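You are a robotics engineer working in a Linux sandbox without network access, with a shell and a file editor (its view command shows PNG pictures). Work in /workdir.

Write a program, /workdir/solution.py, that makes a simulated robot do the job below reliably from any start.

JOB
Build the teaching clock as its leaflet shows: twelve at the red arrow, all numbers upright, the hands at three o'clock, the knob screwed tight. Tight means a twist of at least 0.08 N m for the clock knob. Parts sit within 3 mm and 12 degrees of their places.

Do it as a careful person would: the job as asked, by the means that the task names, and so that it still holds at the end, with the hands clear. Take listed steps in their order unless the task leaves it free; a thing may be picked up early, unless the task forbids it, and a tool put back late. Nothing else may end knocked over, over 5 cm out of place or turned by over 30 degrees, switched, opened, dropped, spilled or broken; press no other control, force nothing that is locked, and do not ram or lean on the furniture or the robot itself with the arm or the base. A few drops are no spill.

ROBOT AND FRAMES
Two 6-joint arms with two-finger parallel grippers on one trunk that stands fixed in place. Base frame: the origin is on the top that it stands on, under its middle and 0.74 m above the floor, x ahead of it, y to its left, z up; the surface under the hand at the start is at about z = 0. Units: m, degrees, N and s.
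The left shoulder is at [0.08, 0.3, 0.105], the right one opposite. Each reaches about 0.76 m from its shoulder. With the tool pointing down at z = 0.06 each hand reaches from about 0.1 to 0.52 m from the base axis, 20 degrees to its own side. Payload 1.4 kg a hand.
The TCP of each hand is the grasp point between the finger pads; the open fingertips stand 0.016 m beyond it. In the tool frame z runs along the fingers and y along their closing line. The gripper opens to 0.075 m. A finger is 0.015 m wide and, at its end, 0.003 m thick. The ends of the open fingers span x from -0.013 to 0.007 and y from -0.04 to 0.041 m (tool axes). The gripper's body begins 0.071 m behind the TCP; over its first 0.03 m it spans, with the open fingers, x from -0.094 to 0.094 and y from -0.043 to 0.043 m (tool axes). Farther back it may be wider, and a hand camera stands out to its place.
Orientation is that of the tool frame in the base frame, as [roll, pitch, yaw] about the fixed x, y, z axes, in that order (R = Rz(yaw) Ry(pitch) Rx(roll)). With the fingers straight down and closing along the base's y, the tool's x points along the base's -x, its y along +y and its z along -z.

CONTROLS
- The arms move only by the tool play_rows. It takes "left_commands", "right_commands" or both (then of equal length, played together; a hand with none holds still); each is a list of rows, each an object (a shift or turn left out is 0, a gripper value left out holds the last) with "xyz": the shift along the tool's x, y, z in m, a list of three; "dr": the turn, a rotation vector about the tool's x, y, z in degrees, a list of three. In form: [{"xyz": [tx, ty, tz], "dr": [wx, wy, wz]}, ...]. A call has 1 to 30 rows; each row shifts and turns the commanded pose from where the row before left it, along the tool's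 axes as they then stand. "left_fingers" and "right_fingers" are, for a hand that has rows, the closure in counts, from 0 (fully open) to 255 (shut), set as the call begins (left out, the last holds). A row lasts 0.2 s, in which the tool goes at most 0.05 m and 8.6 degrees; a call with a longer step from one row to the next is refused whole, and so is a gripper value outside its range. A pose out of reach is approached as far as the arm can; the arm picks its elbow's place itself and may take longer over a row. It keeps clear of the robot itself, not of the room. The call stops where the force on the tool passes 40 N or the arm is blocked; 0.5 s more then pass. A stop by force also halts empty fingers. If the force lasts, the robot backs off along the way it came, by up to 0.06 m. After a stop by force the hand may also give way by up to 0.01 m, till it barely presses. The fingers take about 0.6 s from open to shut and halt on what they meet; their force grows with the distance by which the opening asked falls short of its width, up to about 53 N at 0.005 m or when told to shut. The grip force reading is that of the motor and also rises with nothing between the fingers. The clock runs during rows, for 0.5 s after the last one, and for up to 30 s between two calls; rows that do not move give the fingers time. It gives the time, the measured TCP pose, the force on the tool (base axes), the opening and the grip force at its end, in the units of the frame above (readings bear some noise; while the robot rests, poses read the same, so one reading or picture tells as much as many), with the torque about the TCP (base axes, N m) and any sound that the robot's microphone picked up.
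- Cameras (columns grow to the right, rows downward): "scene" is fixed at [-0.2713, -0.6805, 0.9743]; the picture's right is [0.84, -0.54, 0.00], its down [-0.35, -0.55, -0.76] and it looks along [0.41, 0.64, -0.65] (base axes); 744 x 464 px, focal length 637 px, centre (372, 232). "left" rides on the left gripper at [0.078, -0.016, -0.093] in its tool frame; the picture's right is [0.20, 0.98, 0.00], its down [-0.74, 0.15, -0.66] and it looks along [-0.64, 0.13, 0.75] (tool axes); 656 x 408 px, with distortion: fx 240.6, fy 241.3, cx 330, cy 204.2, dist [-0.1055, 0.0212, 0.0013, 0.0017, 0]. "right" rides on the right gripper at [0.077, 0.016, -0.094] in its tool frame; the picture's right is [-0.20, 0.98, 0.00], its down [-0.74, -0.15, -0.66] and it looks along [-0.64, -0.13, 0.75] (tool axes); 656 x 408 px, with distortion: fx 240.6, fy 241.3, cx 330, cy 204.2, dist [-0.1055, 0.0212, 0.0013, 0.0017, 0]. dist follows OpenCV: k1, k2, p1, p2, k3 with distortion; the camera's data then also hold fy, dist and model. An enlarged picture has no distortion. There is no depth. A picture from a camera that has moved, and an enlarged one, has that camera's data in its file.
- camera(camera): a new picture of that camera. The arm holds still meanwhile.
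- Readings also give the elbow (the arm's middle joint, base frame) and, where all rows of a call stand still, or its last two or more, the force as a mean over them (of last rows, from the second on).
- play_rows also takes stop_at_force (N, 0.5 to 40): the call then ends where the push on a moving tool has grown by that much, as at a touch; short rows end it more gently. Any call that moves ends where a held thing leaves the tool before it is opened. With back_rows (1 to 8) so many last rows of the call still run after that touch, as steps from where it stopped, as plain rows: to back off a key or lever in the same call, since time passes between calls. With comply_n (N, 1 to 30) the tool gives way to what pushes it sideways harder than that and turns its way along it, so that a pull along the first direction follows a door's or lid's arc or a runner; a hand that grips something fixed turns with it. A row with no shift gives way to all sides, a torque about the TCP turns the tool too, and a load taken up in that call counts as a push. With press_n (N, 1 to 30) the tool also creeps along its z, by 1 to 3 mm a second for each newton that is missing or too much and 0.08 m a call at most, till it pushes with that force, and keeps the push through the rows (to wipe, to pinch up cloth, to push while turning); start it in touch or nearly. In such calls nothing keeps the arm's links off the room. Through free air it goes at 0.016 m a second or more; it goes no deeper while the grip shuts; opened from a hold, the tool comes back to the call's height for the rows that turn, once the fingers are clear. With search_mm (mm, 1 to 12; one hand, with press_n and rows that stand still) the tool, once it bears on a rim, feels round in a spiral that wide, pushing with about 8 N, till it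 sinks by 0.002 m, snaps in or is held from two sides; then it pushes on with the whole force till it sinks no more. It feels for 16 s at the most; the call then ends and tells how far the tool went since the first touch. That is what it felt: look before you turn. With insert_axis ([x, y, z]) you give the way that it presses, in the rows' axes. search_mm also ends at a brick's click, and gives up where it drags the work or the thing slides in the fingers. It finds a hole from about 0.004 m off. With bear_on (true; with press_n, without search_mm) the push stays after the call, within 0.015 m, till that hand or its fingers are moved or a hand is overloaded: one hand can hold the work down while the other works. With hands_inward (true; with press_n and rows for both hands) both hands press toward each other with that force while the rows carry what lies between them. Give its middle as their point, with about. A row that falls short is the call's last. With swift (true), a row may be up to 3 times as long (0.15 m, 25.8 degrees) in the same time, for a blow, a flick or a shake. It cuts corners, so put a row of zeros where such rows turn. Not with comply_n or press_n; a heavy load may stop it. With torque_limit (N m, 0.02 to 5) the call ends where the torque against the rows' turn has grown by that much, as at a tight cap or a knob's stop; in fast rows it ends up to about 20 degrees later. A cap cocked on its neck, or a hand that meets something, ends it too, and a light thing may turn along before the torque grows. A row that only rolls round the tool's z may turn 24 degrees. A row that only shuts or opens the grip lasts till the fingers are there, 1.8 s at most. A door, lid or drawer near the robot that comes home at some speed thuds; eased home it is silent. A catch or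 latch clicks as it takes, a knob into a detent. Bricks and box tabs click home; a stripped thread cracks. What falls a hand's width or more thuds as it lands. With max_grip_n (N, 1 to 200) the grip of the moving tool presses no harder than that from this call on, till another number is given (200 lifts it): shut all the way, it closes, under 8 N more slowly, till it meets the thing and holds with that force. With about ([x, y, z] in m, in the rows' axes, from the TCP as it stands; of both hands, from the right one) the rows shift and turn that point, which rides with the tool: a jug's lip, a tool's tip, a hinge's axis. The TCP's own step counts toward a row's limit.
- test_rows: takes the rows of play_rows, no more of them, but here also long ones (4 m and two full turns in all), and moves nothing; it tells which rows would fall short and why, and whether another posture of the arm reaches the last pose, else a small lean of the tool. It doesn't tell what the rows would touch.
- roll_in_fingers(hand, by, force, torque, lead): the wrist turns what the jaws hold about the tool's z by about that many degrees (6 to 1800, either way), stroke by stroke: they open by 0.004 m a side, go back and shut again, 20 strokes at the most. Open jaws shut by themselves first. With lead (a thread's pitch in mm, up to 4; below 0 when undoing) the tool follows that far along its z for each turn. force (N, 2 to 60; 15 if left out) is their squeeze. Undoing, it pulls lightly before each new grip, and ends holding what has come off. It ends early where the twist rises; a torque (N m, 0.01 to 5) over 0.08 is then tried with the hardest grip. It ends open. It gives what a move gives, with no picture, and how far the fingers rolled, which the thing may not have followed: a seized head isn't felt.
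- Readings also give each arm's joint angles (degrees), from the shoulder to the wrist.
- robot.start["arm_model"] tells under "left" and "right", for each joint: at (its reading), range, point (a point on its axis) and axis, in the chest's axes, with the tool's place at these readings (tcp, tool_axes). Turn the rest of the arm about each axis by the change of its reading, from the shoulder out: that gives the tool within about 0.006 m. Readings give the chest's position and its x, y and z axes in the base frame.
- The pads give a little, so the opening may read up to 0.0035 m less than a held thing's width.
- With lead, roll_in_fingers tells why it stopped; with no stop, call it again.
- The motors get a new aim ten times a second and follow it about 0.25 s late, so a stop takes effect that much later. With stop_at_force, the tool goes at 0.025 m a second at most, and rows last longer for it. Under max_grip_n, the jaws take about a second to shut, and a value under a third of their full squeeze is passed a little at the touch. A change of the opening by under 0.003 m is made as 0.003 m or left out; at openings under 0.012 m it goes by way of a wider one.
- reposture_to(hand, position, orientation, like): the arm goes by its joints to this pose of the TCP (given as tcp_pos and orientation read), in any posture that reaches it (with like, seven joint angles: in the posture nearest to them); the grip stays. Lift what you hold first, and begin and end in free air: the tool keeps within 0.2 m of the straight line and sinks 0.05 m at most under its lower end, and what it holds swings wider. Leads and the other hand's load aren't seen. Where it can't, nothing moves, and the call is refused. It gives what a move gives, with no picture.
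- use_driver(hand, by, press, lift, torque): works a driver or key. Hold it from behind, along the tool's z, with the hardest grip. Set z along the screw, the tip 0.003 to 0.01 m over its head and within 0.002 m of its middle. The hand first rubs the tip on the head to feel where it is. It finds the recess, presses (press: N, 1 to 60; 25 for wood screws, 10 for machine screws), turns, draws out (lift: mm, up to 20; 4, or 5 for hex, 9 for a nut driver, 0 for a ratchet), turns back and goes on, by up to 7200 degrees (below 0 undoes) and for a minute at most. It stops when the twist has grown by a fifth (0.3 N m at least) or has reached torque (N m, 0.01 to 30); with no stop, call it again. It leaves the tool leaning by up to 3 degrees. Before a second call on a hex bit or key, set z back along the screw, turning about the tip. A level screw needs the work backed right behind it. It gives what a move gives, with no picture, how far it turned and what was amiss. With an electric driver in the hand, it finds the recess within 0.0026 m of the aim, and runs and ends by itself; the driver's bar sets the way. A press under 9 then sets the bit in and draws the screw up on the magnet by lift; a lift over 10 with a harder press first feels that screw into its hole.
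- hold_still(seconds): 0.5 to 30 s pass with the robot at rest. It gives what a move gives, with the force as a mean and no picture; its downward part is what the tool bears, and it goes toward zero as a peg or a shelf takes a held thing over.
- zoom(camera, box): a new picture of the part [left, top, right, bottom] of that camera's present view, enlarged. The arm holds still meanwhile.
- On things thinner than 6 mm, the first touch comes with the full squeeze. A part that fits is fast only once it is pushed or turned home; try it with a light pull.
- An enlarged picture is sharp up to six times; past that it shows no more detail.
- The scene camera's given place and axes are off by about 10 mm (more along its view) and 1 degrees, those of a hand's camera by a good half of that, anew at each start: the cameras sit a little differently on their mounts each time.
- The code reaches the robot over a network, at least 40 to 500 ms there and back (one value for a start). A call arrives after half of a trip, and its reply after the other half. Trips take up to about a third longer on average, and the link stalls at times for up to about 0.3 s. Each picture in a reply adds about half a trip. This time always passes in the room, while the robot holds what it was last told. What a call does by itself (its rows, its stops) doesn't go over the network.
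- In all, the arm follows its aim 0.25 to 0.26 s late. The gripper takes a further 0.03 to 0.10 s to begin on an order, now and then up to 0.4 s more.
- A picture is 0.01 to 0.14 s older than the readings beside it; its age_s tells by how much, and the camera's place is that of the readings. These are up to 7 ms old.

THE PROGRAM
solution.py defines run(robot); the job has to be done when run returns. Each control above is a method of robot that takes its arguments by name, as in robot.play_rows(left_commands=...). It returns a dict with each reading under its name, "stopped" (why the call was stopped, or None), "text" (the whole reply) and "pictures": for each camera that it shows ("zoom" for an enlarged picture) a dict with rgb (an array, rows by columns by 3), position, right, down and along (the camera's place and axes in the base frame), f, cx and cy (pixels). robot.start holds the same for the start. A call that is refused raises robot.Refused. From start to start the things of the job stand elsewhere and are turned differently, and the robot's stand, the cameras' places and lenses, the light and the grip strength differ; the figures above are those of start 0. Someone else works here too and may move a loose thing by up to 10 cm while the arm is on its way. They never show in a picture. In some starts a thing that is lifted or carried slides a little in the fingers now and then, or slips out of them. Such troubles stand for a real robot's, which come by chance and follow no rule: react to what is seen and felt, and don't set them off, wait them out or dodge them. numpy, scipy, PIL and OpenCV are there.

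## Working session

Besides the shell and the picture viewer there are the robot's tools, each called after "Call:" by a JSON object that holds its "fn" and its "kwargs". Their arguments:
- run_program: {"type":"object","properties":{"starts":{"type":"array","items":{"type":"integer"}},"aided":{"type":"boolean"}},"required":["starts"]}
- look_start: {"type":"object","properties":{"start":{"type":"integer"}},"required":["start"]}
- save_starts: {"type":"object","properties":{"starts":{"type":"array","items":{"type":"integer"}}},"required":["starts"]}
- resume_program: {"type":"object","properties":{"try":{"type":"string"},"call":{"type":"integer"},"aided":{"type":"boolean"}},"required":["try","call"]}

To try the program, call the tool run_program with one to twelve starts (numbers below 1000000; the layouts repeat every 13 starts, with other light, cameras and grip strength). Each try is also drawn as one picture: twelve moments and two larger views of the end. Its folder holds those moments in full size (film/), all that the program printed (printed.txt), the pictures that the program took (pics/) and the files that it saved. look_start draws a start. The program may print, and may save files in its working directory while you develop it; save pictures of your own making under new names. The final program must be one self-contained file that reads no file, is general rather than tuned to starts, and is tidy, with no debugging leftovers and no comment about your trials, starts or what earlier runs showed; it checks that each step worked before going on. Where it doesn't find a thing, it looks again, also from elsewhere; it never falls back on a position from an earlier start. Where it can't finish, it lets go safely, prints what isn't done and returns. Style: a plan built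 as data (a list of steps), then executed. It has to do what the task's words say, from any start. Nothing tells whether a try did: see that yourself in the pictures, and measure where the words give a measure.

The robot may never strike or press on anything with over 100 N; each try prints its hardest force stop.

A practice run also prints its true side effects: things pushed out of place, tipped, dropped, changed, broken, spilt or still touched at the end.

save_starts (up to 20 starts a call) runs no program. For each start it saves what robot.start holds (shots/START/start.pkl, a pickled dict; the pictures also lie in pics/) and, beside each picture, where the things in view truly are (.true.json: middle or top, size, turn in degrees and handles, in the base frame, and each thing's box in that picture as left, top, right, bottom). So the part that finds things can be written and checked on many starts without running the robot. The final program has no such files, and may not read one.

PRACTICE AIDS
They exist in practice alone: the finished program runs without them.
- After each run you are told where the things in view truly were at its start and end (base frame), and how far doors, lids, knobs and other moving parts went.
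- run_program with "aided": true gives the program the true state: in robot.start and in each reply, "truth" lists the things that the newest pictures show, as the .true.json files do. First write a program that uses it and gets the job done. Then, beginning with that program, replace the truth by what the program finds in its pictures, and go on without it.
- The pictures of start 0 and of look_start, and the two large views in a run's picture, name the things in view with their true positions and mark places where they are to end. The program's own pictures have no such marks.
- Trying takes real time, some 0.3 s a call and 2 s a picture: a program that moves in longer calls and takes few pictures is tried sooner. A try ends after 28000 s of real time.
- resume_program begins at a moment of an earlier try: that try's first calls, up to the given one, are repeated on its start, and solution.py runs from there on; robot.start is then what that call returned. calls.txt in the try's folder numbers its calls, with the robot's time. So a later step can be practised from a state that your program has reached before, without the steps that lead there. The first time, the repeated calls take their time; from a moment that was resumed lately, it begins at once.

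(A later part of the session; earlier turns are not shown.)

```bash
cd /workdir && cat src/20_kit.py src/30_vision.py src/34_parts.py dev/rec.py dev/lib.py
```

```text
# ---------------------------------------------------------------------------
# The kit, as its leaflet shows it. Twelve o'clock is +y in every part's frame.
# ---------------------------------------------------------------------------

BOARD_RADIUS, BOARD_TOP, BOARD_BEVEL = 0.1248, 0.018, 0.0012
DIAL_RADIUS, DIAL_TOP = 0.068, 0.0183
POCKET_RING, POCKET_FLOOR, POCKET_PLAY = 0.095, 0.009, 0.00065
POST_TOP = 0.049
ARROW = np.array([(0.0, 0.0638), (-0.0108, 0.0421), (0.0108, 0.0421)])


def ellipse(a, b, count=48):
    return heading(np.arange(count) * 2 * np.pi / count) * (a, b)


def box(a, b):
    return np.array([(a, b), (-a, b), (-a, -b), (a, -b)])


def edge_normals(outline):
    along = unit(np.roll(outline, -1, 0) - outline)
    return along[:, ::-1] * (1, -1)


def grown(outline, by):
    """The anticlockwise polygon with every side moved outward."""
    after = edge_normals(outline)
    before = np.roll(after, 1, 0)
    return outline + by * (after + before) / (1 + (after * before).sum(1))[:, None]


def samples(outline, spacing, inset=0.0):
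    """Points spread along a closed polygon, with the outward normal at each."""
    ends = np.roll(outline, -1, 0)
    length = norm(ends - outline)
    total = np.concatenate([[0], np.cumsum(length)])
    count = max(int(total[-1] / spacing), 4)
    at = (np.arange(count) + 0.5) * total[-1] / count
    side = np.searchsorted(total, at) - 1
    run = at - total[side]
    keep = (length[side] < 4 * inset) | ((run > inset) & (run < length[side] - inset))
    points = outline[side] + (ends - outline)[side] * (run / length[side])[:, None]
    return points[keep], edge_normals(outline)[side][keep]


OUTLINES = {
    "diamond": ellipse(0.0175, 0.0215, 4),
    "circle": ellipse(0.0165, 0.0165),
    "square": box(0.0145, 0.0145),
    "oblong": box(0.012, 0.018),
    "hexagon": ellipse(0.018, 0.018, 6),
    "oval": ellipse(0.0195, 0.0135),
}
BLOCK_SHAPES = ["diamond", "circle", "square", "oblong", "hexagon", "oval",
                "circle", "diamond", "oblong", "hexagon", "oval", "square"]
BLOCK_COLOURS = ["red", "orange", "yellow", "green", "blue", "purple"] * 2


def pocket_centre(number):
    return POCKET_RING * heading(np.pi / 2 - number * np.pi / 6)


# ---------------------------------------------------------------------------
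# Pictures, colours and edges
# ---------------------------------------------------------------------------

TINTS = {
    "grey": (0.0, 0.0), "wood": (0.168, 0.101), "red": (0.40, 0.012), "orange": (0.333, 0.122),
    "yellow": (0.23, 0.244), "green": (-0.152, 0.217), "blue": (-0.216, -0.2),
    "purple": (0.006, -0.204),
}


def tint(rgb):
    """Colour without its brightness, as a point in the hue plane."""
    r, g, b = np.moveaxis(rgb, -1, 0)
    return np.stack([r - (g + b) / 2, 0.866 * (g - b)], -1) / (r + g + b + 6)[..., None]


def likeness(tints, colour):
    """From 0 to 1: how much the tints look like that paint, in light or in shade."""
    aim = np.array(TINTS[colour])
    size = norm(aim)
    along = tints @ aim / size ** 2
    hue = abs(np.arctan2(tints[..., 1] * aim[0] - tints[..., 0] * aim[1], tints @ aim)) / RAD
    if colour == "wood":
        return np.clip((along - 0.35) / 0.3, 0, 1) * np.clip((12 - hue) / 4, 0, 1)
    least, spread = {"orange": (0.52, 11), "yellow": (0.45, 11), "red": (0.35, 13)}.get(colour, (0.3, 28))
    return np.clip((along - least) / 0.25, 0, 1) * np.clip((spread - hue) / (0.4 * spread), 0, 1)


class View:
    """An undistorted picture, with the camera's pose as well as it is known."""

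    def __init__(self, picture, balance=(1, 1, 1)):
        self.rgb = picture["rgb"].astype(np.float32) * np.float32(balance)
        self.f = picture["f"]
        self.centre = np.array([picture["cx"], picture["cy"]]) - 0.5
        self.size = np.array(self.rgb.shape[1::-1])
        axes = np.array([picture["right"], picture["down"], picture["along"]]).T
        self.given = frame(Rotation.from_matrix(axes).as_matrix(), picture["position"])
        self.pose = self.given
        self.hidden = np.zeros(self.rgb.shape[:2], np.uint8)
        self.slope_maps = {}

    def pixels(self, local):
        return self.centre + self.f * local[..., :2] / np.maximum(local[..., 2:], 1e-3)

    def project(self, points):
        return self.pixels(apply(inv(self.pose), points))

    def rays(self, uv):
        return lift((np.asarray(uv) - self.centre) / self.f, 1.0) @ self.pose[:3, :3].T

    def ground(self, uv, z):
        """Where the rays through these pixels meet the level z."""
        rays, eye = self.rays(uv), self.pose[:3, 3]
        return eye + rays * ((z - eye[2]) / np.minimum(rays[..., 2], -1e-3))[..., None]

    def inside(self, uv, border=0):
        return ((uv >= border) & (uv <= self.size - 1 - border)).all(-1)

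    def visible(self, uv):
        return self.inside(uv) & (self.read(uv, self.hidden) == 0)

    def read(self, uv, image=None):
        image = self.rgb if image is None else image
        count = uv.size // 2
        grid = np.zeros((count // 1024 + 1, 1024, 2), np.float32)
        grid.reshape(-1, 2)[:count] = np.clip(uv, -1e4, 1e4).reshape(-1, 2)
        values = cv2.remap(image, grid, None, cv2.INTER_LINEAR, borderMode=cv2.BORDER_REPLICATE)
        return values.reshape((-1,) + image.shape[2:])[:count].reshape(uv.shape[:-1] + image.shape[2:])

    def hide(self, points):
        """Marks the picture as covered by the convex body with these corners."""
        local = apply(inv(self.pose), points)
        if local[:, 2].min() > 0.005:
            hull = cv2.convexHull(np.round(self.pixels(local)).astype(np.int32))
            cv2.fillConvexPoly(self.hidden, hull, 255)

    def hide_balls(self, spheres):
        local = apply(inv(self.pose), spheres[:, :3])
        ring = heading(np.arange(12) * np.pi / 6)
        for centre, radius in zip(local, spheres[:, 3]):
            if centre[2] > radius + 0.005:
                sideways = np.linalg.svd(centre[None])[2][1:]
                outline = self.pixels(centre + 1.05 * radius * ring @ sideways)
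                cv2.fillConvexPoly(self.hidden, np.round(outline).astype(np.int32), 255)

    def slopes(self, blur):
        """How strongly, and which way round, the colours change at each pixel."""
        key = round(blur)
        if key not in self.slope_maps:
            smooth = cv2.GaussianBlur(any_change(self.rgb), (0, 0), max(key, 1))
            down, right = np.gradient(smooth * 2.5 * max(key, 1), axis=(0, 1))
            change = np.stack([(right ** 2 - down ** 2).sum(2), 2 * (right * down).sum(2)], -1)
            self.slope_maps[key] = np.float32(change * (self.hidden == 0)[..., None])
        return self.slope_maps[key]

    def scale(self, point):
        """Pixels a metre at that point."""
        return self.f / apply(inv(self.pose), point)[..., 2]


class Edges:
    """Points on a thing's edges, in its own frame, all of one look.

    contrast maps colours to a value that is high inside, or to channels that may change either
    way; accept judges the colours found inside and outside; a line is a dark stroke; bulge is
    the radius of a rounded edge, and blur how vague its place is.
    """

    def __init__(self, points, outward, along, contrast, accept=None, weight=1.0, line=False, bulge=0.0, blur=1e-4):
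        self.points, self.outward, self.along = points, outward, along
        self.contrast, self.accept = contrast, accept
        self.weight, self.line, self.bulge, self.blur = weight, line, bulge, blur


def level_edges(points, normals, z, *look, **more):
    outward = lift(normals, 0.0)
    return Edges(lift(points, z), outward, np.cross((0, 0, 1), outward), *look, **more)


def find_edges(view, T, edges, reach):
    """Looks across each edge for where it truly lies; T is the thing in the camera's frame."""
    local = apply(T, edges.points)
    uv = view.pixels(local)
    along = unit(view.pixels(local + 1e-4 * edges.along @ T[:3, :3].T) - uv)
    across = along[:, ::-1] * (1, -1)
    outward = view.pixels(local + 1e-4 * edges.outward @ T[:3, :3].T) - uv
    across *= np.where((across * outward).sum(1) < 0, -1, 1)[:, None]
    scale = view.f / np.maximum(local[:, 2], 0.01)
    swell = edges.bulge * scale
    seen = (local[:, 2] > 0.02) & view.inside(uv, 5) & view.visible(uv + across * swell[:, None])
    if not seen.any():
        return None
    uv, along, across, scale, swell = uv[seen], along[seen], across[seen], scale[seen], swell[seen]
    pitch = np.maximum(np.maximum(reach * scale / 14, 0.00012 * scale), 0.7)
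    half = int(np.clip(np.ceil((reach * scale / pitch).max()), 2, 14))
    steps = np.arange(-half - 5, half + 6)
    line = uv[:, None] + across[:, None] * (swell[:, None] + pitch[:, None] * steps)[..., None]
    colours = sum(view.read(line + along[:, None] * (k * pitch)[:, None, None]) for k in (-1.2, 0, 1.2)) / 3
    value = edges.contrast(colours)
    kernel = [1, 1, 0, -1, -2, -1, 0, 1, 1] if edges.line else [1, 1, 0.7, 0, -0.7, -1, -1]
    response = ndimage.correlate1d(value, np.array(kernel) / 2.7, axis=1)[:, 5:-5]
    if response.ndim == 3:
        response = np.log1p(norm(response))
    best = np.argmax(response * (1 - 0.4 * (steps[5:-5] / half) ** 2), 1)
    rows = np.arange(len(uv))
    window = best[:, None] + np.arange(11)
    near = colours[rows[:, None], window]
    inner, outer = near[:, :2].mean(1), near[:, -2:].mean(1)
    if edges.line:
        depth = np.maximum((inner + outer).sum(1)[:, None] / 2 - near[:, 1:-1].sum(2), 0) ** 2
        fine = depth @ np.arange(-4, 5) / (depth.sum(1) + 1e-6)
    else:
        step = inner - outer
        share = ((near[:, 2:-2] - outer[:, None]) * step[:, None]).sum(2) / ((step ** 2).sum(1)[:, None] + 1e-6)
        fine = np.clip(share, -0.3, 1.3).sum(1) - 3.5
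    offset = pitch * (steps[5 + best] + fine)
    good = (response[rows, best] > 0.3) & (abs(fine) < 2) & view.visible(line[rows[:, None], window]).all(1)
    if edges.accept:
        good &= edges.accept(inner, outer)
    return {"points": edges.points[seen], "across": across, "scale": scale, "good": good,
            "at": (uv * across).sum(1) + offset, "weight": np.full(len(uv), edges.weight),
            "noise": np.maximum(0.4, edges.blur * scale)}


class Fit:
    """A thing's pose in the camera's frame, with its information matrix and its support."""

    def __init__(self, pose, information, support, count, scatter):
        self.pose, self.information = pose, information
        self.support, self.count, self.scatter = support, count, scatter


def fit_pose(view, model, T, reaches, prior=None, worth=40):
    """Pulls the model's edges onto those in the picture.

    T is the thing in the camera's frame; prior(T) gives further residuals, in units of
    their own uncertainty; all edge points together count as worth independent ones.
    """
    probes = nudge(np.eye(6) * 1e-5)
    for reach in reaches:
        found = [find_edges(view, T, e, reach) for e in model(inv(T)[:3, 3], reach) if len(e.points)]
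        found = [f for f in found if f]
        if not found:
            return None
        data = {key: np.concatenate([f[key] for f in found]) for key in found[0]}
        expected = data["weight"].sum()
        if data["good"].sum() < 12:
            return None
        data = {key: values[data["good"]] for key, values in data.items()}
        noise = data["noise"]
        limit = np.maximum(0.8 * reach * data["scale"], 3 * noise)
        trust = data["weight"] * min(1.0, worth / data["weight"].sum()) / np.maximum(noise, limit / 8) ** 2

        def misses(pose):
            return (view.pixels(apply(pose, data["points"])) * data["across"]).sum(1) - data["at"]

        for attempt in range(5):
            miss = misses(T)
            J = np.stack([misses(T @ p) - miss for p in probes], 1) / 1e-5
            cut = np.maximum(limit * (1.6 - 0.25 * attempt), 3 * noise)
            w = trust * np.maximum(1 - (miss / cut) ** 2, 0) ** 2
            information = J.T @ (w[:, None] * J)
            H, g = information + np.diag([1e2] * 3 + [1.0] * 3), J.T @ (w * miss)
            if prior:
                extra = prior(T)
                K = np.stack([prior(T @ p) - extra for p in probes], 1) / 1e-5
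                H, g = H + K.T @ K, g + K.T @ extra
            T = T @ nudge(-np.linalg.solve(H, g))
    miss = misses(T)
    close = abs(miss) < 3 * noise
    scatter = np.sqrt(np.mean((miss[close] / data["scale"][close]) ** 2)) if close.any() else 1.0
    return Fit(T, information, data["weight"][close].sum() / expected, int(close.sum()), scatter)


def near_pose(expected, shift, angle):
    """A prior that holds a pose near the expected one (tolerances along its own axes)."""
    back = inv(expected)
    tolerance = np.concatenate([np.broadcast_to(shift, 3), np.broadcast_to(angle, 3)])
    return lambda T: step_of(back @ T) / tolerance


def brightness(colours):
    """Log brightness, scaled so that a clear step is about 1."""
    return np.log(colours.sum(-1) + 20) / 0.35


def any_change(colours):
    return np.log(colours + 15) / 0.25


def is_plain(colours):
    return norm(tint(colours)) < 0.08


def is_wood(colours):
    return likeness(tint(colours), "wood") > 0.5


# ---------------------------------------------------------------------------
# The board in a picture
# ---------------------------------------------------------------------------

def woodness(colours):
    return np.clip(tint(colours) @ TINTS["wood"] / norm(TINTS["wood"]) ** 2, 0, 1.2)


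def board_model(empty):
    """Edges of the board, with the pockets of the numbers in empty."""
    def paper(inner, outer):
        return is_plain(inner) & is_plain(outer)

    def ticks(radius, directions):
        return level_edges(radius * directions, directions[:, ::-1] * (1, -1), DIAL_TOP,
                           lambda c: 2 * brightness(c), paper, line=True, weight=2.0)

    around = heading(np.arange(180) * 2 * RAD)
    minutes = heading(np.arange(60) * 6 * RAD)
    hours = np.delete(minutes[::5], 3, 0)
    dial = level_edges(DIAL_RADIUS * around, around, DIAL_TOP, lambda c: -woodness(c),
                       lambda a, b: is_plain(a) & is_wood(b) & (a.sum(1) > b.sum(1)))
    arrow = level_edges(*samples(ARROW, 0.002, 0.002), DIAL_TOP, lambda c: likeness(tint(c), "red"),
                        lambda a, b: is_plain(b))
    fixed = [dial, arrow, ticks(0.0595, hours), ticks(0.061, hours)]
    walls, facing = np.zeros((0, 2)), np.zeros((0, 2))
    for number in empty:
        points, normals = samples(grown(OUTLINES[BLOCK_SHAPES[number - 1]], POCKET_PLAY), 0.004, 0.002)
        walls, facing = np.vstack([walls, points + pocket_centre(number)]), np.vstack([facing, normals])

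    def model(eye, reach):
        away = ((eye[:2] - BOARD_RADIUS * around) * around).sum(1) < 0
        rim = level_edges(BOARD_RADIUS * around, around, np.where(away, BOARD_TOP - BOARD_BEVEL, BOARD_BEVEL),
                          woodness, lambda a, b: is_wood(a) & is_plain(b), weight=0.4)
< truncated lines 339-351 >
... far the points lie outside a convex outline."""
    return ((points[..., None, :] - outline) * edge_normals(outline)).sum(-1).max(-1)


class Shape:
    """A kind of part: upright convex prisms on z = 0, with a colour and a seat on the board."""

    def __init__(self, name, colour, outlines, height, seat, rounding, numeral=()):
        self.name, self.colour, self.outlines, self.height = name, colour, outlines, height
        self.seat, self.rounding = seat, rounding
        self.pieces = [prism(o, 0, height) for o in outlines]
        self.corners = np.vstack(self.pieces)
        self.middle = (self.corners.min(0) + self.corners.max(0)) / 2
        self.radius = norm(self.corners - self.middle).max()
        self.numeral = [np.array(stroke.split(), float).reshape(-1, 2) * 1e-4 for stroke in numeral]
        self.is_round = np.ptp(norm(outlines[-1])) < 1e-6 and len(outlines[-1]) > 8
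        self.symmetry = 1 if not numeral else 24 if self.is_round else self.turns_that_fit(outlines[0])
        self.ink = -1 if colour == "yellow" else 1
        rim = []
        for outline in outlines:
            points, normals = samples(outline, 0.0012, 0.0008)
            free = np.all([beyond(points, o) > 0.001 for o in outlines if o is not outline] + [points[:, 0] < 1], 0)
            rim.append(np.stack([points - rounding * normals, normals])[:, free])
        self.rim, self.normals = np.concatenate(rim, 1)
        self.uprights = [corner for o in outlines if len(o) <= 6
                         for corner in zip(grown(o, -0.3 * rounding), np.roll(edge_normals(o), 1, 0), edge_normals(o))
                         if norm(corner[0]) > 0.012]

    @staticmethod
    def turns_that_fit(outline):
        return max(n for n in (1, 2, 4, 6) if beyond(outline @ turn(2, 2 * np.pi / n)[:2, :2], outline).max() < 1e-4)

    def paint(self, colours):
        return likeness(tint(colours), self.colour)

    def model(self, eye, reach):
        """From afar the outline of the paint; from near by every edge, as glare and shade spoil the colour."""
        def against_background(inner, outer):
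            return (self.paint(inner) > 0.5) & (self.paint(outer) < 0.5)

        def painted(inner, outer):
            return self.paint(inner) > 0.3

        def in_view(points):
            at_top = points[:, :2] + (eye - points)[:, :2] * (top - points[:, 2:]) / max(eye[2], 2 * top)
            return np.all([beyond(at_top, outline) > -r for outline in self.outlines], 0)

        r, top = self.rounding, self.height - self.rounding
        facing = (unit(eye - lift(self.rim, top))[:, :2] * self.normals).sum(1)
        overlook = unit(eye - (0, 0, top))[2]
        far, near = facing < 0, facing > 0.06
        foot = (facing > 0.2 * (reach < 0.003)) & in_view(lift(self.rim + r * self.normals, r))
        if reach >= 0.003:
            return [level_edges(self.rim[side], self.normals[side], z, self.paint, against_background, bulge=r)
                    for side, z in ((far, top), (foot, r))]
        face = np.clip(overlook / 0.3, 0, 1)
        edges = [
            level_edges(self.rim[far], self.normals[far], top, any_change, bulge=r, weight=max(face, 0.01), blur=1.5e-4),
            level_edges(self.rim[foot], self.normals[foot], r, any_change, painted, bulge=r, blur=1.5e-4),
            level_edges(self.rim[near] + 0.7 * r * self.normals[near], self.normals[near], top + 0.7 * r,
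                        any_change, weight=0.6 if self.numeral else 0.25, blur=3e-4),
        ]
        for corner, before, after in self.uprights:
            points = lift(np.tile(corner, (int(self.height / 0.0012) - 2, 1)), 0.0)
            points[:, 2] = np.linspace(0.002, self.height - 0.002, len(points))
            shown = np.array([before, after]) @ unit(eye - points.mean(0))[:2]
            if shown.max() > 0.2 and abs(shown).min() > 0.03:
                points = points[in_view(points + lift(2 * r * unit(before + after), 0))]
                outward = np.tile(lift(unit(before + after), 0), (len(points), 1))
                upward = np.tile((0, 0, 1), (len(points), 1))
                edges.append(Edges(points, outward, upward, any_change, weight=0.5, blur=3e-4))
        if self.numeral and face > 0:
            points, normals = map(np.vstack, zip(*[samples(s, 0.001, 0.0003) for s in self.numeral]))
            edges.append(level_edges(points, normals, self.height + 0.0005, lambda c: 2 * self.ink * brightness(c),
                                     weight=0.4 * face, blur=1.5e-4))
        return edges


class Pointer(Shape):
    """A clock hand: a hub with a hole, and a blade whose tip shows best how it is tilted."""

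    def __init__(self, name, colour, length, seat):
        blade = np.array([(0.0065, 0), (0.0065, length - 0.0117), (0, length), (-0.0065, length - 0.0117), (-0.0065, 0)])
        super().__init__(name, colour, [ellipse(0.0128, 0.0128), blade], 0.01, seat, 0.0002)
        self.length = length
        repeats = np.where(self.rim[:, 1] > length - 0.0117, 3, 1)
        self.rim, self.normals = np.repeat(self.rim, repeats, 0), np.repeat(self.normals, repeats, 0)

    def model(self, eye, reach):
        edges = super().model(eye, reach)
        if reach < 0.003 and unit(eye)[2] > 0.5:
            around, bore = heading(np.arange(24) * 15 * RAD), 0.0043
            bottom, top = 0.0008, self.height - 0.0008
            lit = around[norm(bore * around + eye[:2] * (top - bottom) / eye[2]) < bore]
            edges += [level_edges(bore * around, around, top, any_change, weight=0.6, blur=2e-4),
                      level_edges(bore * lit, lit, bottom, any_change, blur=1.5e-4)]
        return edges


class Knob(Shape):
    """Pale and fluted, with a flat disc on top."""

    def model(self, eye, reach):
        around, top = heading(np.arange(48) * 7.5 * RAD), 0.0117
        body = np.vstack([prism(0.0131 * around, 0, 0.0128), lift(top * around, self.height)])
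        outline = silhouette([body], eye, 0.0012)
        if reach >= 0.003:
            return [Edges(*outline, lambda c: 2 * brightness(c), lambda a, b: is_plain(a))]
        near = around[around @ unit(eye)[:2] > -0.2]
        return [Edges(*outline, any_change, lambda a, b: is_plain(a), blur=2.5e-4),
                level_edges(top * near, near, self.height, lambda c: 3 * brightness(c), weight=0.5, blur=1.5e-4)]


def block(number):
    seat = flat(*pocket_centre(number), 0, POCKET_FLOOR)
    return Shape(f"block {number}", BLOCK_COLOURS[number - 1], [OUTLINES[BLOCK_SHAPES[number - 1]]],
                 0.025, seat, 0.0006, NUMERALS.get(number, ()))


BLOCKS = [block(number) for number in range(1, 13)]
HOUR_HAND = Pointer("hour hand", "red", 0.044, flat(0, 0, -np.pi / 2, DIAL_TOP))
MINUTE_HAND = Pointer("minute hand", "blue", 0.065, flat(0, 0, 0, DIAL_TOP + 0.01))
KNOB = Knob("knob", "grey", [ellipse(0.0135, 0.0135)], 0.015, flat(0, 0, 0, DIAL_TOP + 0.021), 0.0005)
POINTERS = [HOUR_HAND, MINUTE_HAND]
SHAPES = BLOCKS + POINTERS + [KNOB]
# ---- development recorder (not part of the final program)
import pickle, time, traceback, functools
np.set_printoptions(suppress=True, linewidth=220, precision=1)
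NAMES={f'number {w} block':BLOCKS[i] for i,w in enumerate('one two three four five six seven eight nine ten eleven twelve'.split())}
NAMES.update({'hour hand':HOUR_HAND,'minute hand':MINUTE_HAND,'clock knob':KNOB,'clock board':'board'})
MM=np.array([1000,1000,1000,1/RAD,1/RAD,1/RAD])
class Recorder:
    def __init__(s,robot):
        s.robot=robot; s.start=robot.start; s.Refused=robot.Refused; s.log=[]; s.truth={}; s.note(robot.start); s.n=0; s.text=[]; s.cases=[]; s.zooms=0
    def note(s,r):
        for t in r.get('truth') or []: s.truth[NAMES.get(t['name'],t['name'])]=t
    def true_pose(s,k):
        t=s.truth[k]; T=flat(*t['centre'][:2],t['yaw']*RAD)
        return T if k=='board' else T@flat(*-k.middle[:2])
    def __getattr__(s,name):
        f=getattr(s.robot,name)
        def call(**k):
            r=f(**k); s.note(r); s.n+=1; s.zooms+=name=='zoom'
            d=dict(r); d['pictures']={c:{a:(cv2.imencode('.jpg',b,[1,98,cv2.IMWRITE_JPEG_SAMPLING_FACTOR,cv2.IMWRITE_JPEG_SAMPLING_FACTOR_444])[1] if 0 else b.shape) if a=='rgb' else b for a,b in p.items()} for c,p in (r.get('pictures') or {}).items()}
            s.log.append((name,k,d))
            if r.get('stopped'): say('STOPPED',r['stopped'])
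            elif name!='zoom' and len(r.get('text',''))>0:
                extra=[l for l in r['text'].split('\n') if l.strip() and not l.startswith(('left_','right_','clock','chest','truth')) and 'joints allow' not in l and 'every row' not in l]
                if extra: say('TEXT',' / '.join(extra)[:300])
            return r
        return call
    def save(s):
        pickle.dump((s.start,s.log),open('log.pkl','wb')); pickle.dump(s.cases,open('cases.pkl','wb')); open('trace.txt','w').write('\n'.join(s.text)+'\n')
REC=None
def say(*a):
    l=f'[{REC.n}] '+' '.join(str(round(float(x),2)) if isinstance(x,(float,np.floating)) else str(x) for x in a); REC.text.append(l)
    if type(REC.robot).__name__=='Dry': print(l)
def spy(cls,name,show):
    f=getattr(cls,name)
    @functools.wraps(f)
    def g(*a,**k):
        r=f(*a,**k)
        try: m=show(r,*a,**k)
        except Exception as e: m=('spy failed',repr(e))
        if m is not None: say(name,*m)
        return r
    setattr(cls,name,g)
def terr(s,T):
    t=REC.truth.get(s)
    if not t: return 'no truth'
    return 'err',(apply(T,s.middle)-t['centre'])*1000,'yaw',round(wrap(yaw_of(T)-t['yaw']*RAD)/RAD),'tilt',round(tilt_of(T)/RAD),t.get('tilt')
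spy(Surveyor,'see_board',lambda r,w,v,*a:(v.camera.name,None) if not r else (v.camera.name,'sup',r.support,r.count,'surprise',w.calibration.surprise,'board',w.calibration.errors('board')*[1000,1000,1/RAD]))
spy(Surveyor,'see_load',lambda r,w,v,h,*a,**k:(None,) if not r else ('sup',r.support,'held',step_of(h.load[1]@frame(turn(1,np.pi)))*MM,'open',h.opening*1000))
spy(Surveyor,'see_part',lambda r,w,v,s,*a:None if r else (s.name,'LOST'))
spy(Surveyor,'note',lambda r,w,s,T:(s.name,*terr(s,T)))
spy(Surveyor,'identify',lambda r,w,v,*a,**k:(v.camera.name,'missing',[s.name for s in SHAPES if s not in w.loose and s not in w.seated],'strangers',[(c,np.round(p[:2]*100).tolist()) for c,p in w.strangers]) if k.get('enlarge',True) else None)
spy(Surveyor,'learn_fingers',lambda r,w,h:(h.name,r,step_of(h.mount@h.grip)*MM) if not h.calibrated else None)
spy(Surveyor,'see_seated',lambda r,w,v,s,b:(s.name,None if r is None else step_of(r)*MM))
spy(Workshop,'look',lambda r,w,c:(c.name,))
spy(Builder,'sight_seat',lambda r,w,h,*a:(None,) if r is None else (step_of(inv(h.load[0].seat)@r)*MM,'F',h.force))
spy(Builder,'plan_strokes',lambda r,w:(r[0].name,180-tilt_of(r[1])/RAD,r[2]/RAD,r[3]/RAD))
spy(Builder,'orbit',lambda r,w,h,s,a,*x,**k:(a/RAD,k,h.reply[h.name+'_wrist_torque']))
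spy(Hand,'glide',lambda r,h,P,*a,**k:(h.name,'miss',(h.pose[:3,3]-P[-1][:3,3])*1000,rotvec(h.pose[:3,:3]@P[-1][:3,:3].T)/RAD,'F',h.force))
spy(Hand,'follow',lambda r,h,c,*a,**k:(h.name,len(c),'q',np.round(h.q/RAD),'miss',(h.pose[:3,3]-h.real(c[-1])[:3,3])*1000))

def keep(kind,v,**k):
    REC.cases.append(dict(kind=kind,n=REC.n,zoom=v.zoom,pose=v.pose,hidden=cv2.imencode('.png',v.hidden)[1],balance=v.camera.balance,camera=v.camera.name,**k))
def before(cls,name,do):
    f=getattr(cls,name)
    def g(*a,**k):
        do(*a,**k); return f(*a,**k)
    setattr(cls,name,g)
spy(Camera,'snap',lambda r,*a:setattr(r,'zoom',REC.zooms-1))
before(Surveyor,'see_load',lambda w,v,h,sunk=0,fresh=False:keep('load',v,fresh=fresh,shape=h.load[0].name,tool=h.grip,held=h.load[1],sunk=sunk))
before(Surveyor,'see_part',lambda w,v,s:keep('part',v,shape=s.name,T=w.loose[s]))
before(Surveyor,'see_board',lambda w,v,*a:keep('board',v,T=w.board,seated=[s.name for s in w.seated]))
before(Surveyor,'see_seated',lambda w,v,s,b:keep('seated',v,shape=s.name,board=b and b.pose,seated=[s.name for s in w.seated]))
before(Room,'take',lambda w,v:keep('look',v))
before(Handler,'pick',lambda w,h,s,g:say('PICK',s.name,h.name,'width',g.width*1000,'cost',g.cost))
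before(Handler,'put_down',lambda w,h,*a:say('PUT DOWN',h.load[0].name))
before(Handler,'push',lambda w,h,s,k:say('PUSH',s.name,h.name,h.load and h.load[0].name,k.cost,k.direction*100,k.aside,np.round(h.solve(k.pose)/RAD)))
spy(Handler,'push',lambda r,w,h,s,k:(s.name,REC.truth.get(s,{}).get('centre'),REC.truth.get(s,{}).get('tilt')))
_recognise=recognise
def recognise(view,blob,shapes,level=0.0):
    r=_recognise(view,blob,shapes,level)
    keep('recognise',view,colour=blob.colour,middle=blob.middle,level=level,result=r and (r[0],r[1].name,r[2].pose),truth={getattr(k,'name',k):t for k,t in REC.truth.items()})
    say('recognise',blob.colour,blob.middle[:2]*100,r and (r[1].name,round(float(r[0]),2),round(float(r[2].support),2)))
    return r
_Trouble=Trouble
class Trouble(_Trouble):
    def __init__(s,t): super().__init__(t); say('TROUBLE',t); REC.troubles.append(f'{REC.n}:{t[:60]}')
_attempt=attempt
def attempt(b,step):
    global BUILDER; BUILDER=b
    if not(step.action.__name__=='seat' and step.arguments[0] in b.seated): say('STEP',step.title,'clock',max(h.reply['clock'] for h in b.hands),'cpu',time.process_time())
    if STOP_AT and STOP_AT in step.title: raise StopIteration
    return _attempt(b,step)
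STOP_AT=None
_run=run
def run(robot):
    global REC
    REC=Recorder(robot); REC.troubles=[]
    try: _run(REC)
    except StopIteration: finish(BUILDER)
    except Exception:
        say(traceback.format_exc()); print(REC.text[-1][-900:])
    r=BUILDER.room; pickle.dump(dict(height=r.height,indoors=r.indoors,cleared=r.cleared,table=r.table),open('room.pkl','wb'))
    REC.save(); print(REC.n,'calls',REC.zooms,'pics',round(time.process_time()),'cpu;',REC.troubles)
def finish(b):
    bad=[(s.name,)+terr(s,T) for s,T in b.loose.items() if s in REC.truth and (norm(apply(T,s.middle)-REC.truth[s]['centre'])>0.012 or (s is not KNOB and abs(wrap(yaw_of(T)-REC.truth[s]['yaw']*RAD))>0.2))]
    print('missing',[s.name for s in SHAPES if s not in b.loose],'bad',bad,'strangers',[(c,np.round(p[:2]*100).tolist()) for c,p in b.strangers])
import glob,pickle,sys,json,time,os
for f in sorted(glob.glob('/workdir/src/*.py')): exec(compile(open(f).read(),f,'exec'))
sys.path.insert(0,'/workdir/tmp')
from mont import mont
np.set_printoptions(suppress=True,linewidth=200,precision=3)
def rpose(r,h): return frame(Rotation.from_euler('xyz',r[h+'_orientation'],degrees=True).as_matrix(), r[h+'_tcp_pos'])
exec(open('/workdir/dev/dbg.py').read())
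exec(open('/workdir/dev/layouts.py').read())
def undist(p,k=1.0):
    if 'dist' not in p: return p
    K=np.array([[p['f'],0,p['cx']-.5],[0,p['fy'],p['cy']-.5],[0,0,1]]); K2=K.copy(); K2[1,1]=K2[0,0]=p['f']*k
    q=dict(p); q['rgb']=cv2.undistort(p['rgb'],K,p['dist'],None,K2); q['f']=p['f']*k; del q['dist']; return q
from scipy.optimize import least_squares
exec(open('/workdir/dev/cases.py').read())
```

```bash
cd /workdir && sed -n '92,200p' src/80_job.py; sed -n 1,25p src/82_survey.py; cat dev/cases.py tmp/show.py tmp/ins.py
```

```text
    def cover(self, view):
        """Marks everything in the view that the robot covers as hidden."""
        view.hide_balls(MAST_BALLS)
        for hand in self.hands:
            arm, grip, tool = hand.body(hand.q)
            view.hide_balls(np.vstack([arm, foot_balls(hand.name)]))
            if hand is view.camera:
                for piece in finger_pieces(hand.opening):
                    view.hide(apply(tool, piece))
                view.hide_balls(grip[len(CAMERA_BALLS):HAND_BULK - 4])
            else:
                view.hide_balls(grip)
        view.hidden = cv2.dilate(view.hidden, np.ones((5, 5), np.uint8))
        return view

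    def snap(self, camera, points=None):
        return self.cover(camera.snap(points))

    def look(self, camera):
        """A whole picture, which also adds to the map of the room."""
        view = self.snap(camera)
        self.room.take(view)
        return view

    def without(self, view, shapes):
        """The view with these parts, where they are thought to be, marked as hidden too."""
        masked = copy.copy(view)
        masked.hidden, masked.slope_maps = view.hidden.copy(), {}
        places = self.places()
        places.update({hand.load[0]: hand.pose @ hand.load[1] for hand in self.hands if hand.load})
        for shape in shapes:
            for piece in shape.pieces if shape in places else []:
                masked.hide(apply(places[shape], piece + 0.001 * unit(piece - piece.mean(0))))
        return masked

    def random_postures(self, hand, turret, count):
        """Postures in which the hand is off the table and points downward, with the poses of its camera."""
        low, high = (turret - 0.9, -0.6, 0.6, 0.0, 0.8, -1.9), (turret + 0.9, 1.3, 2.5, 1.47, 2.35, 1.9)
        q = self.random.uniform(low, high, (count, 6))
        tool = hand.real(q)
        keep = usable(q) & (tool[:, 2, 2] < -0.5) & (tool[:, 2, 3] > 0.1)
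        return q[keep], tool[keep] @ inv(hand.grip)

    def best_free(self, hand, q, cost):
        """Those of the cheaper postures that are free, the best first, with their costs."""
        cost = cost + shun_cost(hand, q, self.shunned)
        order = np.argsort(cost)[:600]
        order = order[self.space(hand, FULL_OPENING, load=hand.load).is_free(q[order], 1.2)] if len(order) else order
        return q[order], cost[order]

    def viewpoints(self, hand, points, distance):
        """Free postures from which the hand's camera sees the points from about that far."""
        middle = points.mean(0)
        q, eye = self.random_postures(hand, hand.turret_toward(middle), 16000)
        local = np.einsum("nij,pj->npi", inv(eye), lift(points, 1.0))[..., :3]
        ray = middle - eye[:, :3, 3]
        centre = local.mean(1)
        cost = 3 * abs(np.log(norm(ray) / distance)) + 6 * (1 + unit(ray)[:, 2]) \
            + 4 * np.maximum(centre[:, 1] / norm(centre) + 0.2, 0) + 3 * (1 - hand.in_sight(local, 0.03).mean(1))
        shown = hand.in_sight(centre, 0.1)
        return self.best_free(hand, q[shown], cost[shown])

    def watch(self, points, distance):
        """Brings the better placed hand to where it sees the points, and gives that hand."""
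        options = [(cost[0] + hand.parked, hand, q[0]) for hand in self.hands
                   for q, cost in [self.viewpoints(hand, points, distance)] if len(q) and hand.calibrated]
        if not options:
            raise Trouble("no hand can look there")
        _, hand, q = min(options, key=lambda option: option[0])
        self.go(hand, q, None if hand.load else FULL_OPENING)
        return hand

    def scout(self, wanted):
        """Brings a hand to where it overlooks most of the wanted ground, and gives that hand."""
        cells = self.random.choice(wanted.size, 150, p=wanted.ravel() / wanted.sum())
        points = lift(MAP.reshape(-1, 2)[cells], 0.0)
        options = []
        for hand in self.hands:
            q, eye = self.random_postures(hand, hand.turret_toward(points[0]), 4000)
            ray = points - eye[:, None, :3, 3]
            local = ray @ eye[:, :3, :3]
            shown = hand.in_sight(local, 0.08) & (local[..., 1] < -0.12 * local[..., 2]) & (norm(ray) < 0.6)
            q, cost = self.best_free(hand, q, -(shown * np.clip(-unit(ray)[..., 2] - 0.35, 0, 0.4)).mean(1))
            options += [(cost[0] * (0.8 if hand.parked else 1), hand, q[0])] if len(q) else []
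        if not options:
            raise Trouble("no hand can look round")
        _, hand, q = min(options, key=lambda option: option[0])
        self.go(hand, q, None if hand.load else FULL_OPENING)
        return hand

    def lookouts(self, wanted, count):
        """Pictures of the wanted ground: by a hand that is out already, from afar, then by scouting."""
        cameras = [hand for hand in self.hands if not hand.parked] + [self.scene]
        for number in range(count):
            if number < len(cameras):
                camera = cameras[number]
                for hand in self.hands if camera is self.scene else []:
                    self.park(hand)
            else:
                camera = self.scout(wanted * np.where(self.room.table, 1, np.where(self.room.seen, 0.02, 0.4)))
            view = self.look(camera)
            yield view
            local = apply(inv(view.pose), lift(MAP, 0.0))
            shown = view.visible(view.pixels(local)) & (local[..., 2] > 0.03) & (norm(local) < view.f / 300)
            wanted = wanted * np.where(shown, 0.25 if camera is self.scene else 0.08, 1)


# ---------------------------------------------------------------------------
# Finding out where things are
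# ---------------------------------------------------------------------------

def around(point, spread):
    """Weights on the map that fall off with the distance from the point."""
    return np.exp(-(norm(MAP - point[:2]) / spread) ** 4) + 1e-6


def is_home(shape, offset):
    """Whether a part at that offset from its seat is in its pocket, or on the post."""
    if offset is None:
        return False
    miss = step_of(offset)
    if shape in BLOCKS:
        return norm(miss[:2]) < 0.0025 and miss[2] < 0.0025 and norm(miss[3:]) < 8 * RAD
    return norm(miss[:2]) < 0.004 and miss[2] < (0.007 if shape is KNOB else 0.003)


class Surveyor(Workshop):
    def wake(self):
        """Takes a first look from where the cameras are, then lifts the arms and folds them up."""
        if not self.room.views:
BYNAME={s.name:s for s in SHAPES}
def load_cases(run):
    d=sorted(glob.glob(f'/workdir/runs/{run}*'))[0]; files=sorted(glob.glob(d+'/pics/*_zoom.png'),key=lambda f:int(os.path.basename(f).split('_')[0]))
    cs=pickle.load(open(d+'/cases.pkl','rb'))
    for c in cs: c['file']=files[c['zoom']]; c['run']=d; c['shape']=BYNAME.get(c.get('shape'))
    return cs
def case_view(c):
    j=json.load(open(c['file'][:-4]+'.json')); j['rgb']=cv2.imread(c['file'])[...,::-1]
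    v=View(j,c['balance']); v.pose=c['pose']; v.hidden=cv2.imdecode(c['hidden'],0); return v
MM=np.array([1000,1000,1000,1/RAD,1/RAD,1/RAD])
def crop(im,v,T,shape,size=320,pad=1.5):
    uv=v.pixels(apply(T,shape.middle)); r=int(pad*shape.radius*v.f/apply(T,shape.middle)[2]); k=im.shape[1]/v.size[0]
    return cv2.resize(cv2.getRectSubPix(im,(int(2*r*k),int(2*r*k)),tuple(map(float,uv*k))),(size,size),interpolation=cv2.INTER_AREA)
import sys
exec(open('/workdir/dev/lib.py').read())
run=sys.argv[1]; ns=list(map(int,sys.argv[2:])); cs=load_cases(run); fs=[]
for n in ns:
    for c in cs:
        if c['n']==n and c['file'] not in fs: fs.append(c['file'])
mont([cv2.resize(cv2.imread(f),(492,306)) for f in fs],min(3,len(fs)),'/workdir/tmp/a.png')
import re,glob,numpy as np,sys
np.set_printoptions(suppress=True,precision=1,linewidth=200)
ok=[];bad=[]
for f in sorted(sum([glob.glob(f'/workdir/runs/{p}*/trace.txt') for p in sys.argv[1:]],[])):
    L=open(f).read().split('\n'); step=''; prev=None
    for l in L:
        if 'STEP' in l: step=l.split('STEP')[1].split(' in its')[0]; prev=None
        if 'glide' in l: g=l
        m=re.search(r'sight_seat \[(.*?)\] F',l)
        if m and 'block' in step:
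            v=np.array(m.group(1).split(),float)
            if v[2]<9.5:
                (ok if v[2]<2 else bad).append(np.r_[v,prev if prev is not None else np.zeros(6)])
                if v[2]>=2: print(f.split('/')[3],l.split(']')[0],step,v,'from',prev)
            prev=v
ok=np.array(ok); print(len(ok),len(bad)); print('ok z',np.percentile(ok[:,2],[0,5,50,95,100]),'xy',np.percentile(np.hypot(ok[:,0],ok[:,1]),[50,95,100]),'tilt',np.percentile(np.hypot(ok[:,3],ok[:,4]),[50,95,100]),'yaw',np.percentile(abs(ok[:,5]),[50,95,100]),'before',np.percentile(np.hypot(ok[:,6],ok[:,7]),[50,95,100]))
```

```bash
cd /workdir && grep -n "def upper_part" -A22 src/*.py | cut -d- -f3- ; grep -n "def track_held" -A40 src/*.py | cut -d- -f3-; grep -n "^def is_home" -A14 src/*.py | cut -d- -f3-; cat src/70_grips.py
```

```text
src/55_finding.py:179:def upper_part(shape, level):
    """The model of a part that shows only above that level."""
    def model(eye, reach):
        every = shape.model(eye, reach)
        for edges in every:
            keep = edges.points[:, 2] >= level
            edges.points, edges.outward, edges.along = edges.points[keep], edges.outward[keep], edges.along[keep]
        return every
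    return model


def edge_scores(view, model, T, shifts):
    """How well the model's edges lie on edges of the picture, at T moved by each of the shifts."""
    every = model(inv(T)[:3, 3], 0.001)
    points, along = (np.vstack([getattr(edges, name)[::2] for edges in every]) for name in ("points", "along"))
    weight = np.concatenate([np.full(len(edges.points[::2]), edges.weight) for edges in every])
    local = apply(T, points)
    x, y = unit(view.pixels(local + 1e-4 * along @ T[:3, :3].T) - view.pixels(local)).T
    slopes = view.read(view.pixels(local + shifts[:, None]), view.slopes(0.0004 * view.f / T[2, 3]))
    across = slopes[..., 0] * (y * y - x * x) - slopes[..., 1] * 2 * x * y
    return np.tanh(np.sqrt(np.maximum(across, 0)) / 0.7) @ weight


src/55_finding.py:202:def track_held(view, shape, tool, held, sunk=0.0, fresh=False):
    """Fits a part between the pads of the tool: it may have slid along them or swung about their line."""
    pads = frame(held[:3, :3] @ turn(2, np.arctan2(-held[1, 0], held[1, 1])))
    model = upper_part(shape, sunk)
    spins = shape is not KNOB and (shape.is_round or shape not in BLOCKS)

    def fitted(start, shift, swing, spin):
        tolerance = np.array([shift, min(shift, 0.001), shift, 0.7 * RAD, swing * RAD, spin * RAD])

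        def prior(T):
            return step_of(inv(pads) @ inv(tool) @ T @ inv(start) @ pads) / tolerance
        return fit_pose(view, model, tool @ start, [0.002, 0.001, 0.0007][shift < 0.001:], prior, 12)

    kept = fitted(held, 0.002, 1, 5) if fresh else fitted(held, 0.0002, 0.2, 0.3)
    if kept and kept.support > (0.85 if shape in POINTERS else 0.75):
        return kept
    steps = np.stack(np.meshgrid(np.arange(-10, 11), 0, np.arange(-10, 17)), -1).reshape(-1, 3) * 1e-3
    angles = np.arange(-30, 31, 3) * RAD
    starts = [frame(turn(1, angle)) @ held for angle in angles]
    if spins:
        starts += [held @ flat(0, 0, angle) for angle in angles]
    scores = np.array([edge_scores(view, model, tool @ start, steps @ tool[:3, :3].T) for start in starts])
    scores *= 1 - 0.25 * (np.resize(abs(angles), len(starts))[:, None] / (30 * RAD) + norm(steps) / 0.03)
    start, step = np.unravel_index(scores.argmax(), scores.shape)
    slid = fitted(shifted(starts[start], *steps[step]), 0.002, 3, 3)
    if slid and slid.support > max(0.6, kept.support + (0.07 if shape in POINTERS else 0.15) if kept else 0):
        return slid
    return kept if kept and kept.support > 0.5 else None


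def recognise(view, blob, shapes, level=0.0):
    """How surely the blob is which of the shapes, with its fit; None if none agrees with the picture."""
    if blob.colour == "grey":
        fit = track(view, KNOB, flat(*view.ground(blob.uv.mean(0), level + KNOB.height)[:2], 0, level), 0.004)
        return (fit.support + 1, KNOB, fit) if fit and fit.support > 0.6 and KNOB in shapes else None
    best = None
    for upright in (True, False):
        guesses = []
        for shape in shapes:
            rests = resting_poses(shape)
            for rest in rests[:1] if upright else rests[1:]:
src/82_survey.py:12:def is_home(shape, offset):
    """Whether a part at that offset from its seat is in its pocket, or on the post."""
    if offset is None:
        return False
    miss = step_of(offset)
    if shape in BLOCKS:
        return norm(miss[:2]) < 0.0025 and miss[2] < 0.0025 and norm(miss[3:]) < 8 * RAD
    return norm(miss[:2]) < 0.004 and miss[2] < (0.007 if shape is KNOB else 0.003)


class Surveyor(Workshop):
    def wake(self):
        """Takes a first look from where the cameras are, then lifts the arms and folds them up."""
        if not self.room.views:
            views = {camera: [self.snap(camera)] for camera in [self.scene, *self.hands]}


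# ---------------------------------------------------------------------------
# Ways to hold a part
# ---------------------------------------------------------------------------

PAD = np.array([-0.003, 0.0, 0.011])
TIP_CORNERS = np.array([(0.0032, 0, FINGER_END), (-0.0083, 0, FINGER_END), (-0.0285, 0, -0.01)])
LEANS = RAD * np.array([0, 10, -10, 20, -20, 28, -30, 35, 42, -42, 47, 51])
FLATTEST_PUSH = 78 * RAD
HOVER = 0.035
GRIP_PLAY, RELEASE_PLAY = 0.016, 0.007


class Grip:
    """A pose of the tool in a part's frame, the width that it closes on, and how much it is disliked."""

    def __init__(self, pose, width, cost):
        self.pose, self.width, self.cost = pose, width, cost


def is_upright(T):
    return tilt_of(T) < 20 * RAD


def levelled(T):
    return flat(T[0, 3], T[1, 3], yaw_of(T), T[2, 3]) if is_upright(T) else T


def closing_lines(shape):
    """Directions across the part along which the fingers can close, each with its cost."""
    outline = shape.outlines[0]
    if shape in POINTERS:
        return [(angle * RAD, abs(angle) / 20) for angle in (-8, 0, 8)]
    if shape.is_round:
        return [(angle * RAD, 0.0) for angle in range(0, 180, 15)]
    if len(outline) > 8:
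        return [(np.pi / 2, 0.0), (0.0, 0.8)]
    return [(np.arctan2(y, x), 0.0) for x, y in edge_normals(outline)[:len(outline) // 2]]


def grip_at(point, yaw, lean, lowest, pad=PAD):
    """The tool's pose with its pads over point and the fingers' ends at the height lowest."""
    T = tool_pose((0, 0, 0), yaw, lean)
    return shifted(T, *(point - apply(T, pad)[:2]), lowest - apply(T, TIP_CORNERS)[:, 2].min())


def knob_grip(lean):
    return grip_at(np.zeros(2), 0.0, lean, 0.0045, PAD * (0, 1, 1))


def grips_of(shape, T=np.eye(4)):
    """Ways to take a part that rests at T."""
    heights = apply(T, shape.corners)[:, 2]
    if not is_upright(T):
        point, lowest = apply(T, shape.middle)[:2], heights.min() + max(np.ptp(heights) / 2 - 0.006, 0.001)
    else:
        point, lowest = T[:2, 3], T[2, 3] + (0.012 if shape in BLOCKS else 0.001)
    found = []
    for angle, cost in closing_lines(shape):
        x, y, z = T[:3, :2] @ heading(angle)
        width = np.ptp(shape.outlines[0] @ heading(angle))
        for side in (np.pi / 2, -np.pi / 2) if abs(z) < 0.25 else ():
            for lean in LEANS:
                if shape is KNOB and is_upright(T):
                    pose = flat(0, 0, angle + side) @ knob_grip(lean)
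                else:
                    pose = inv(T) @ grip_at(point, np.arctan2(y, x) + side, lean, lowest)
                found.append(Grip(pose, width, cost + (lean / (22 * RAD)) ** 2 + 4 * abs(z)))
    return found


def best_leans(held):
    """The leans of the tool in the order in which they leave the held part upright, with its tilts."""
    tilts = np.arccos(np.clip((tool_pose(np.zeros(3), 0.0, LEANS) @ held)[:, 2, 2], -1, 1))
    order = np.argsort(tilts)
    return LEANS[order], tilts[order]


def shun_cost(hand, q, shunned):
    """A penalty for postures near those in which something went wrong."""
    return sum(4 * np.exp(-(norm(q - failed) / 0.2) ** 2) for side, failed in shunned if side == hand.name)


def rake_grips(grips):
    """Which of these grips on a clock hand leave its blade standing out beyond the fingers."""
    blades = np.array([grip.pose[1, :3] for grip in grips])
    return (blades[:, 2] > 0.6) & (blades[:, 0] < 0) & (abs(blades[:, 1]) < 0.05)


def pushing_poses(random, toward, load, count):
    """Poses of the tool, most of them leaning toward that way, with the fingers' or the rake's end on the origin."""
    lean = FLATTEST_PUSH * random.uniform(0, 1, count) ** 0.7
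    poses = tool_pose(np.zeros(3), toward + 0.5 * random.normal(size=count) ** 3, lean)
    poses = poses @ frame(turn(2, random.uniform(-np.pi, np.pi, count)))
    corners = np.vstack(finger_pieces(0.0)[:2])
    end, rest = corners[corners[:, 2] > 0], corners[corners[:, 2] < 0]
    if load:
        rake, held = load
        end, rest = (apply(held, rake.corners[part]) for part in (rake.corners[:, 1] > 0.02, rake.corners[:, 1] < 0.02))
    end, rest = (points @ np.swapaxes(poses[:, :3, :3], 1, 2) for points in (end, rest))
    poses[:, :3, 3] = -lift(end[..., :2].mean(1), end[..., 2].min(1))
    return poses[rest[..., 2].min(1) > end[..., 2].min(1) + (0.001 if load else 0.005)]


def posture_cost(space, poses, shunned=()):
    """How awkward it is to work at each of these tool poses from above; infinite where it can't be done."""
    q, above = space.hand.solve(poses), space.hand.solve(flat(0, 0, 0, HOVER) @ poses)
    cost = np.full(q.shape[:-1], np.inf)
    good = usable(q) & usable(above) & (abs(q - above).max(-1) < 0.7)
    if good.any():
        q, above = q[good], above[good]
        gap = np.minimum(space.gaps(q, ignore_other=True), space.gaps(above, ignore_other=True))
        least, ample = np.array([0.006, 0.001, 0.0005, -0.004]), np.array([0.04, 0.025, 0.005, -0.002])
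        tight = np.clip((ample - gap) / (ample - least), 0, None)
        cramped = np.clip(1 - np.minimum(joint_margin(q), joint_margin(above)) / (12 * RAD), 0, 1)
        stretched = np.clip((55 * RAD - above[:, 2]) / (25 * RAD), 0, 1.5)
        tried = shun_cost(space.hand, q, shunned)
        cost[good] = np.where((tight < 1).all(-1), tight ** 2 @ (4, 3, 2, 1) + cramped + stretched + tried, np.inf)
    return cost
```

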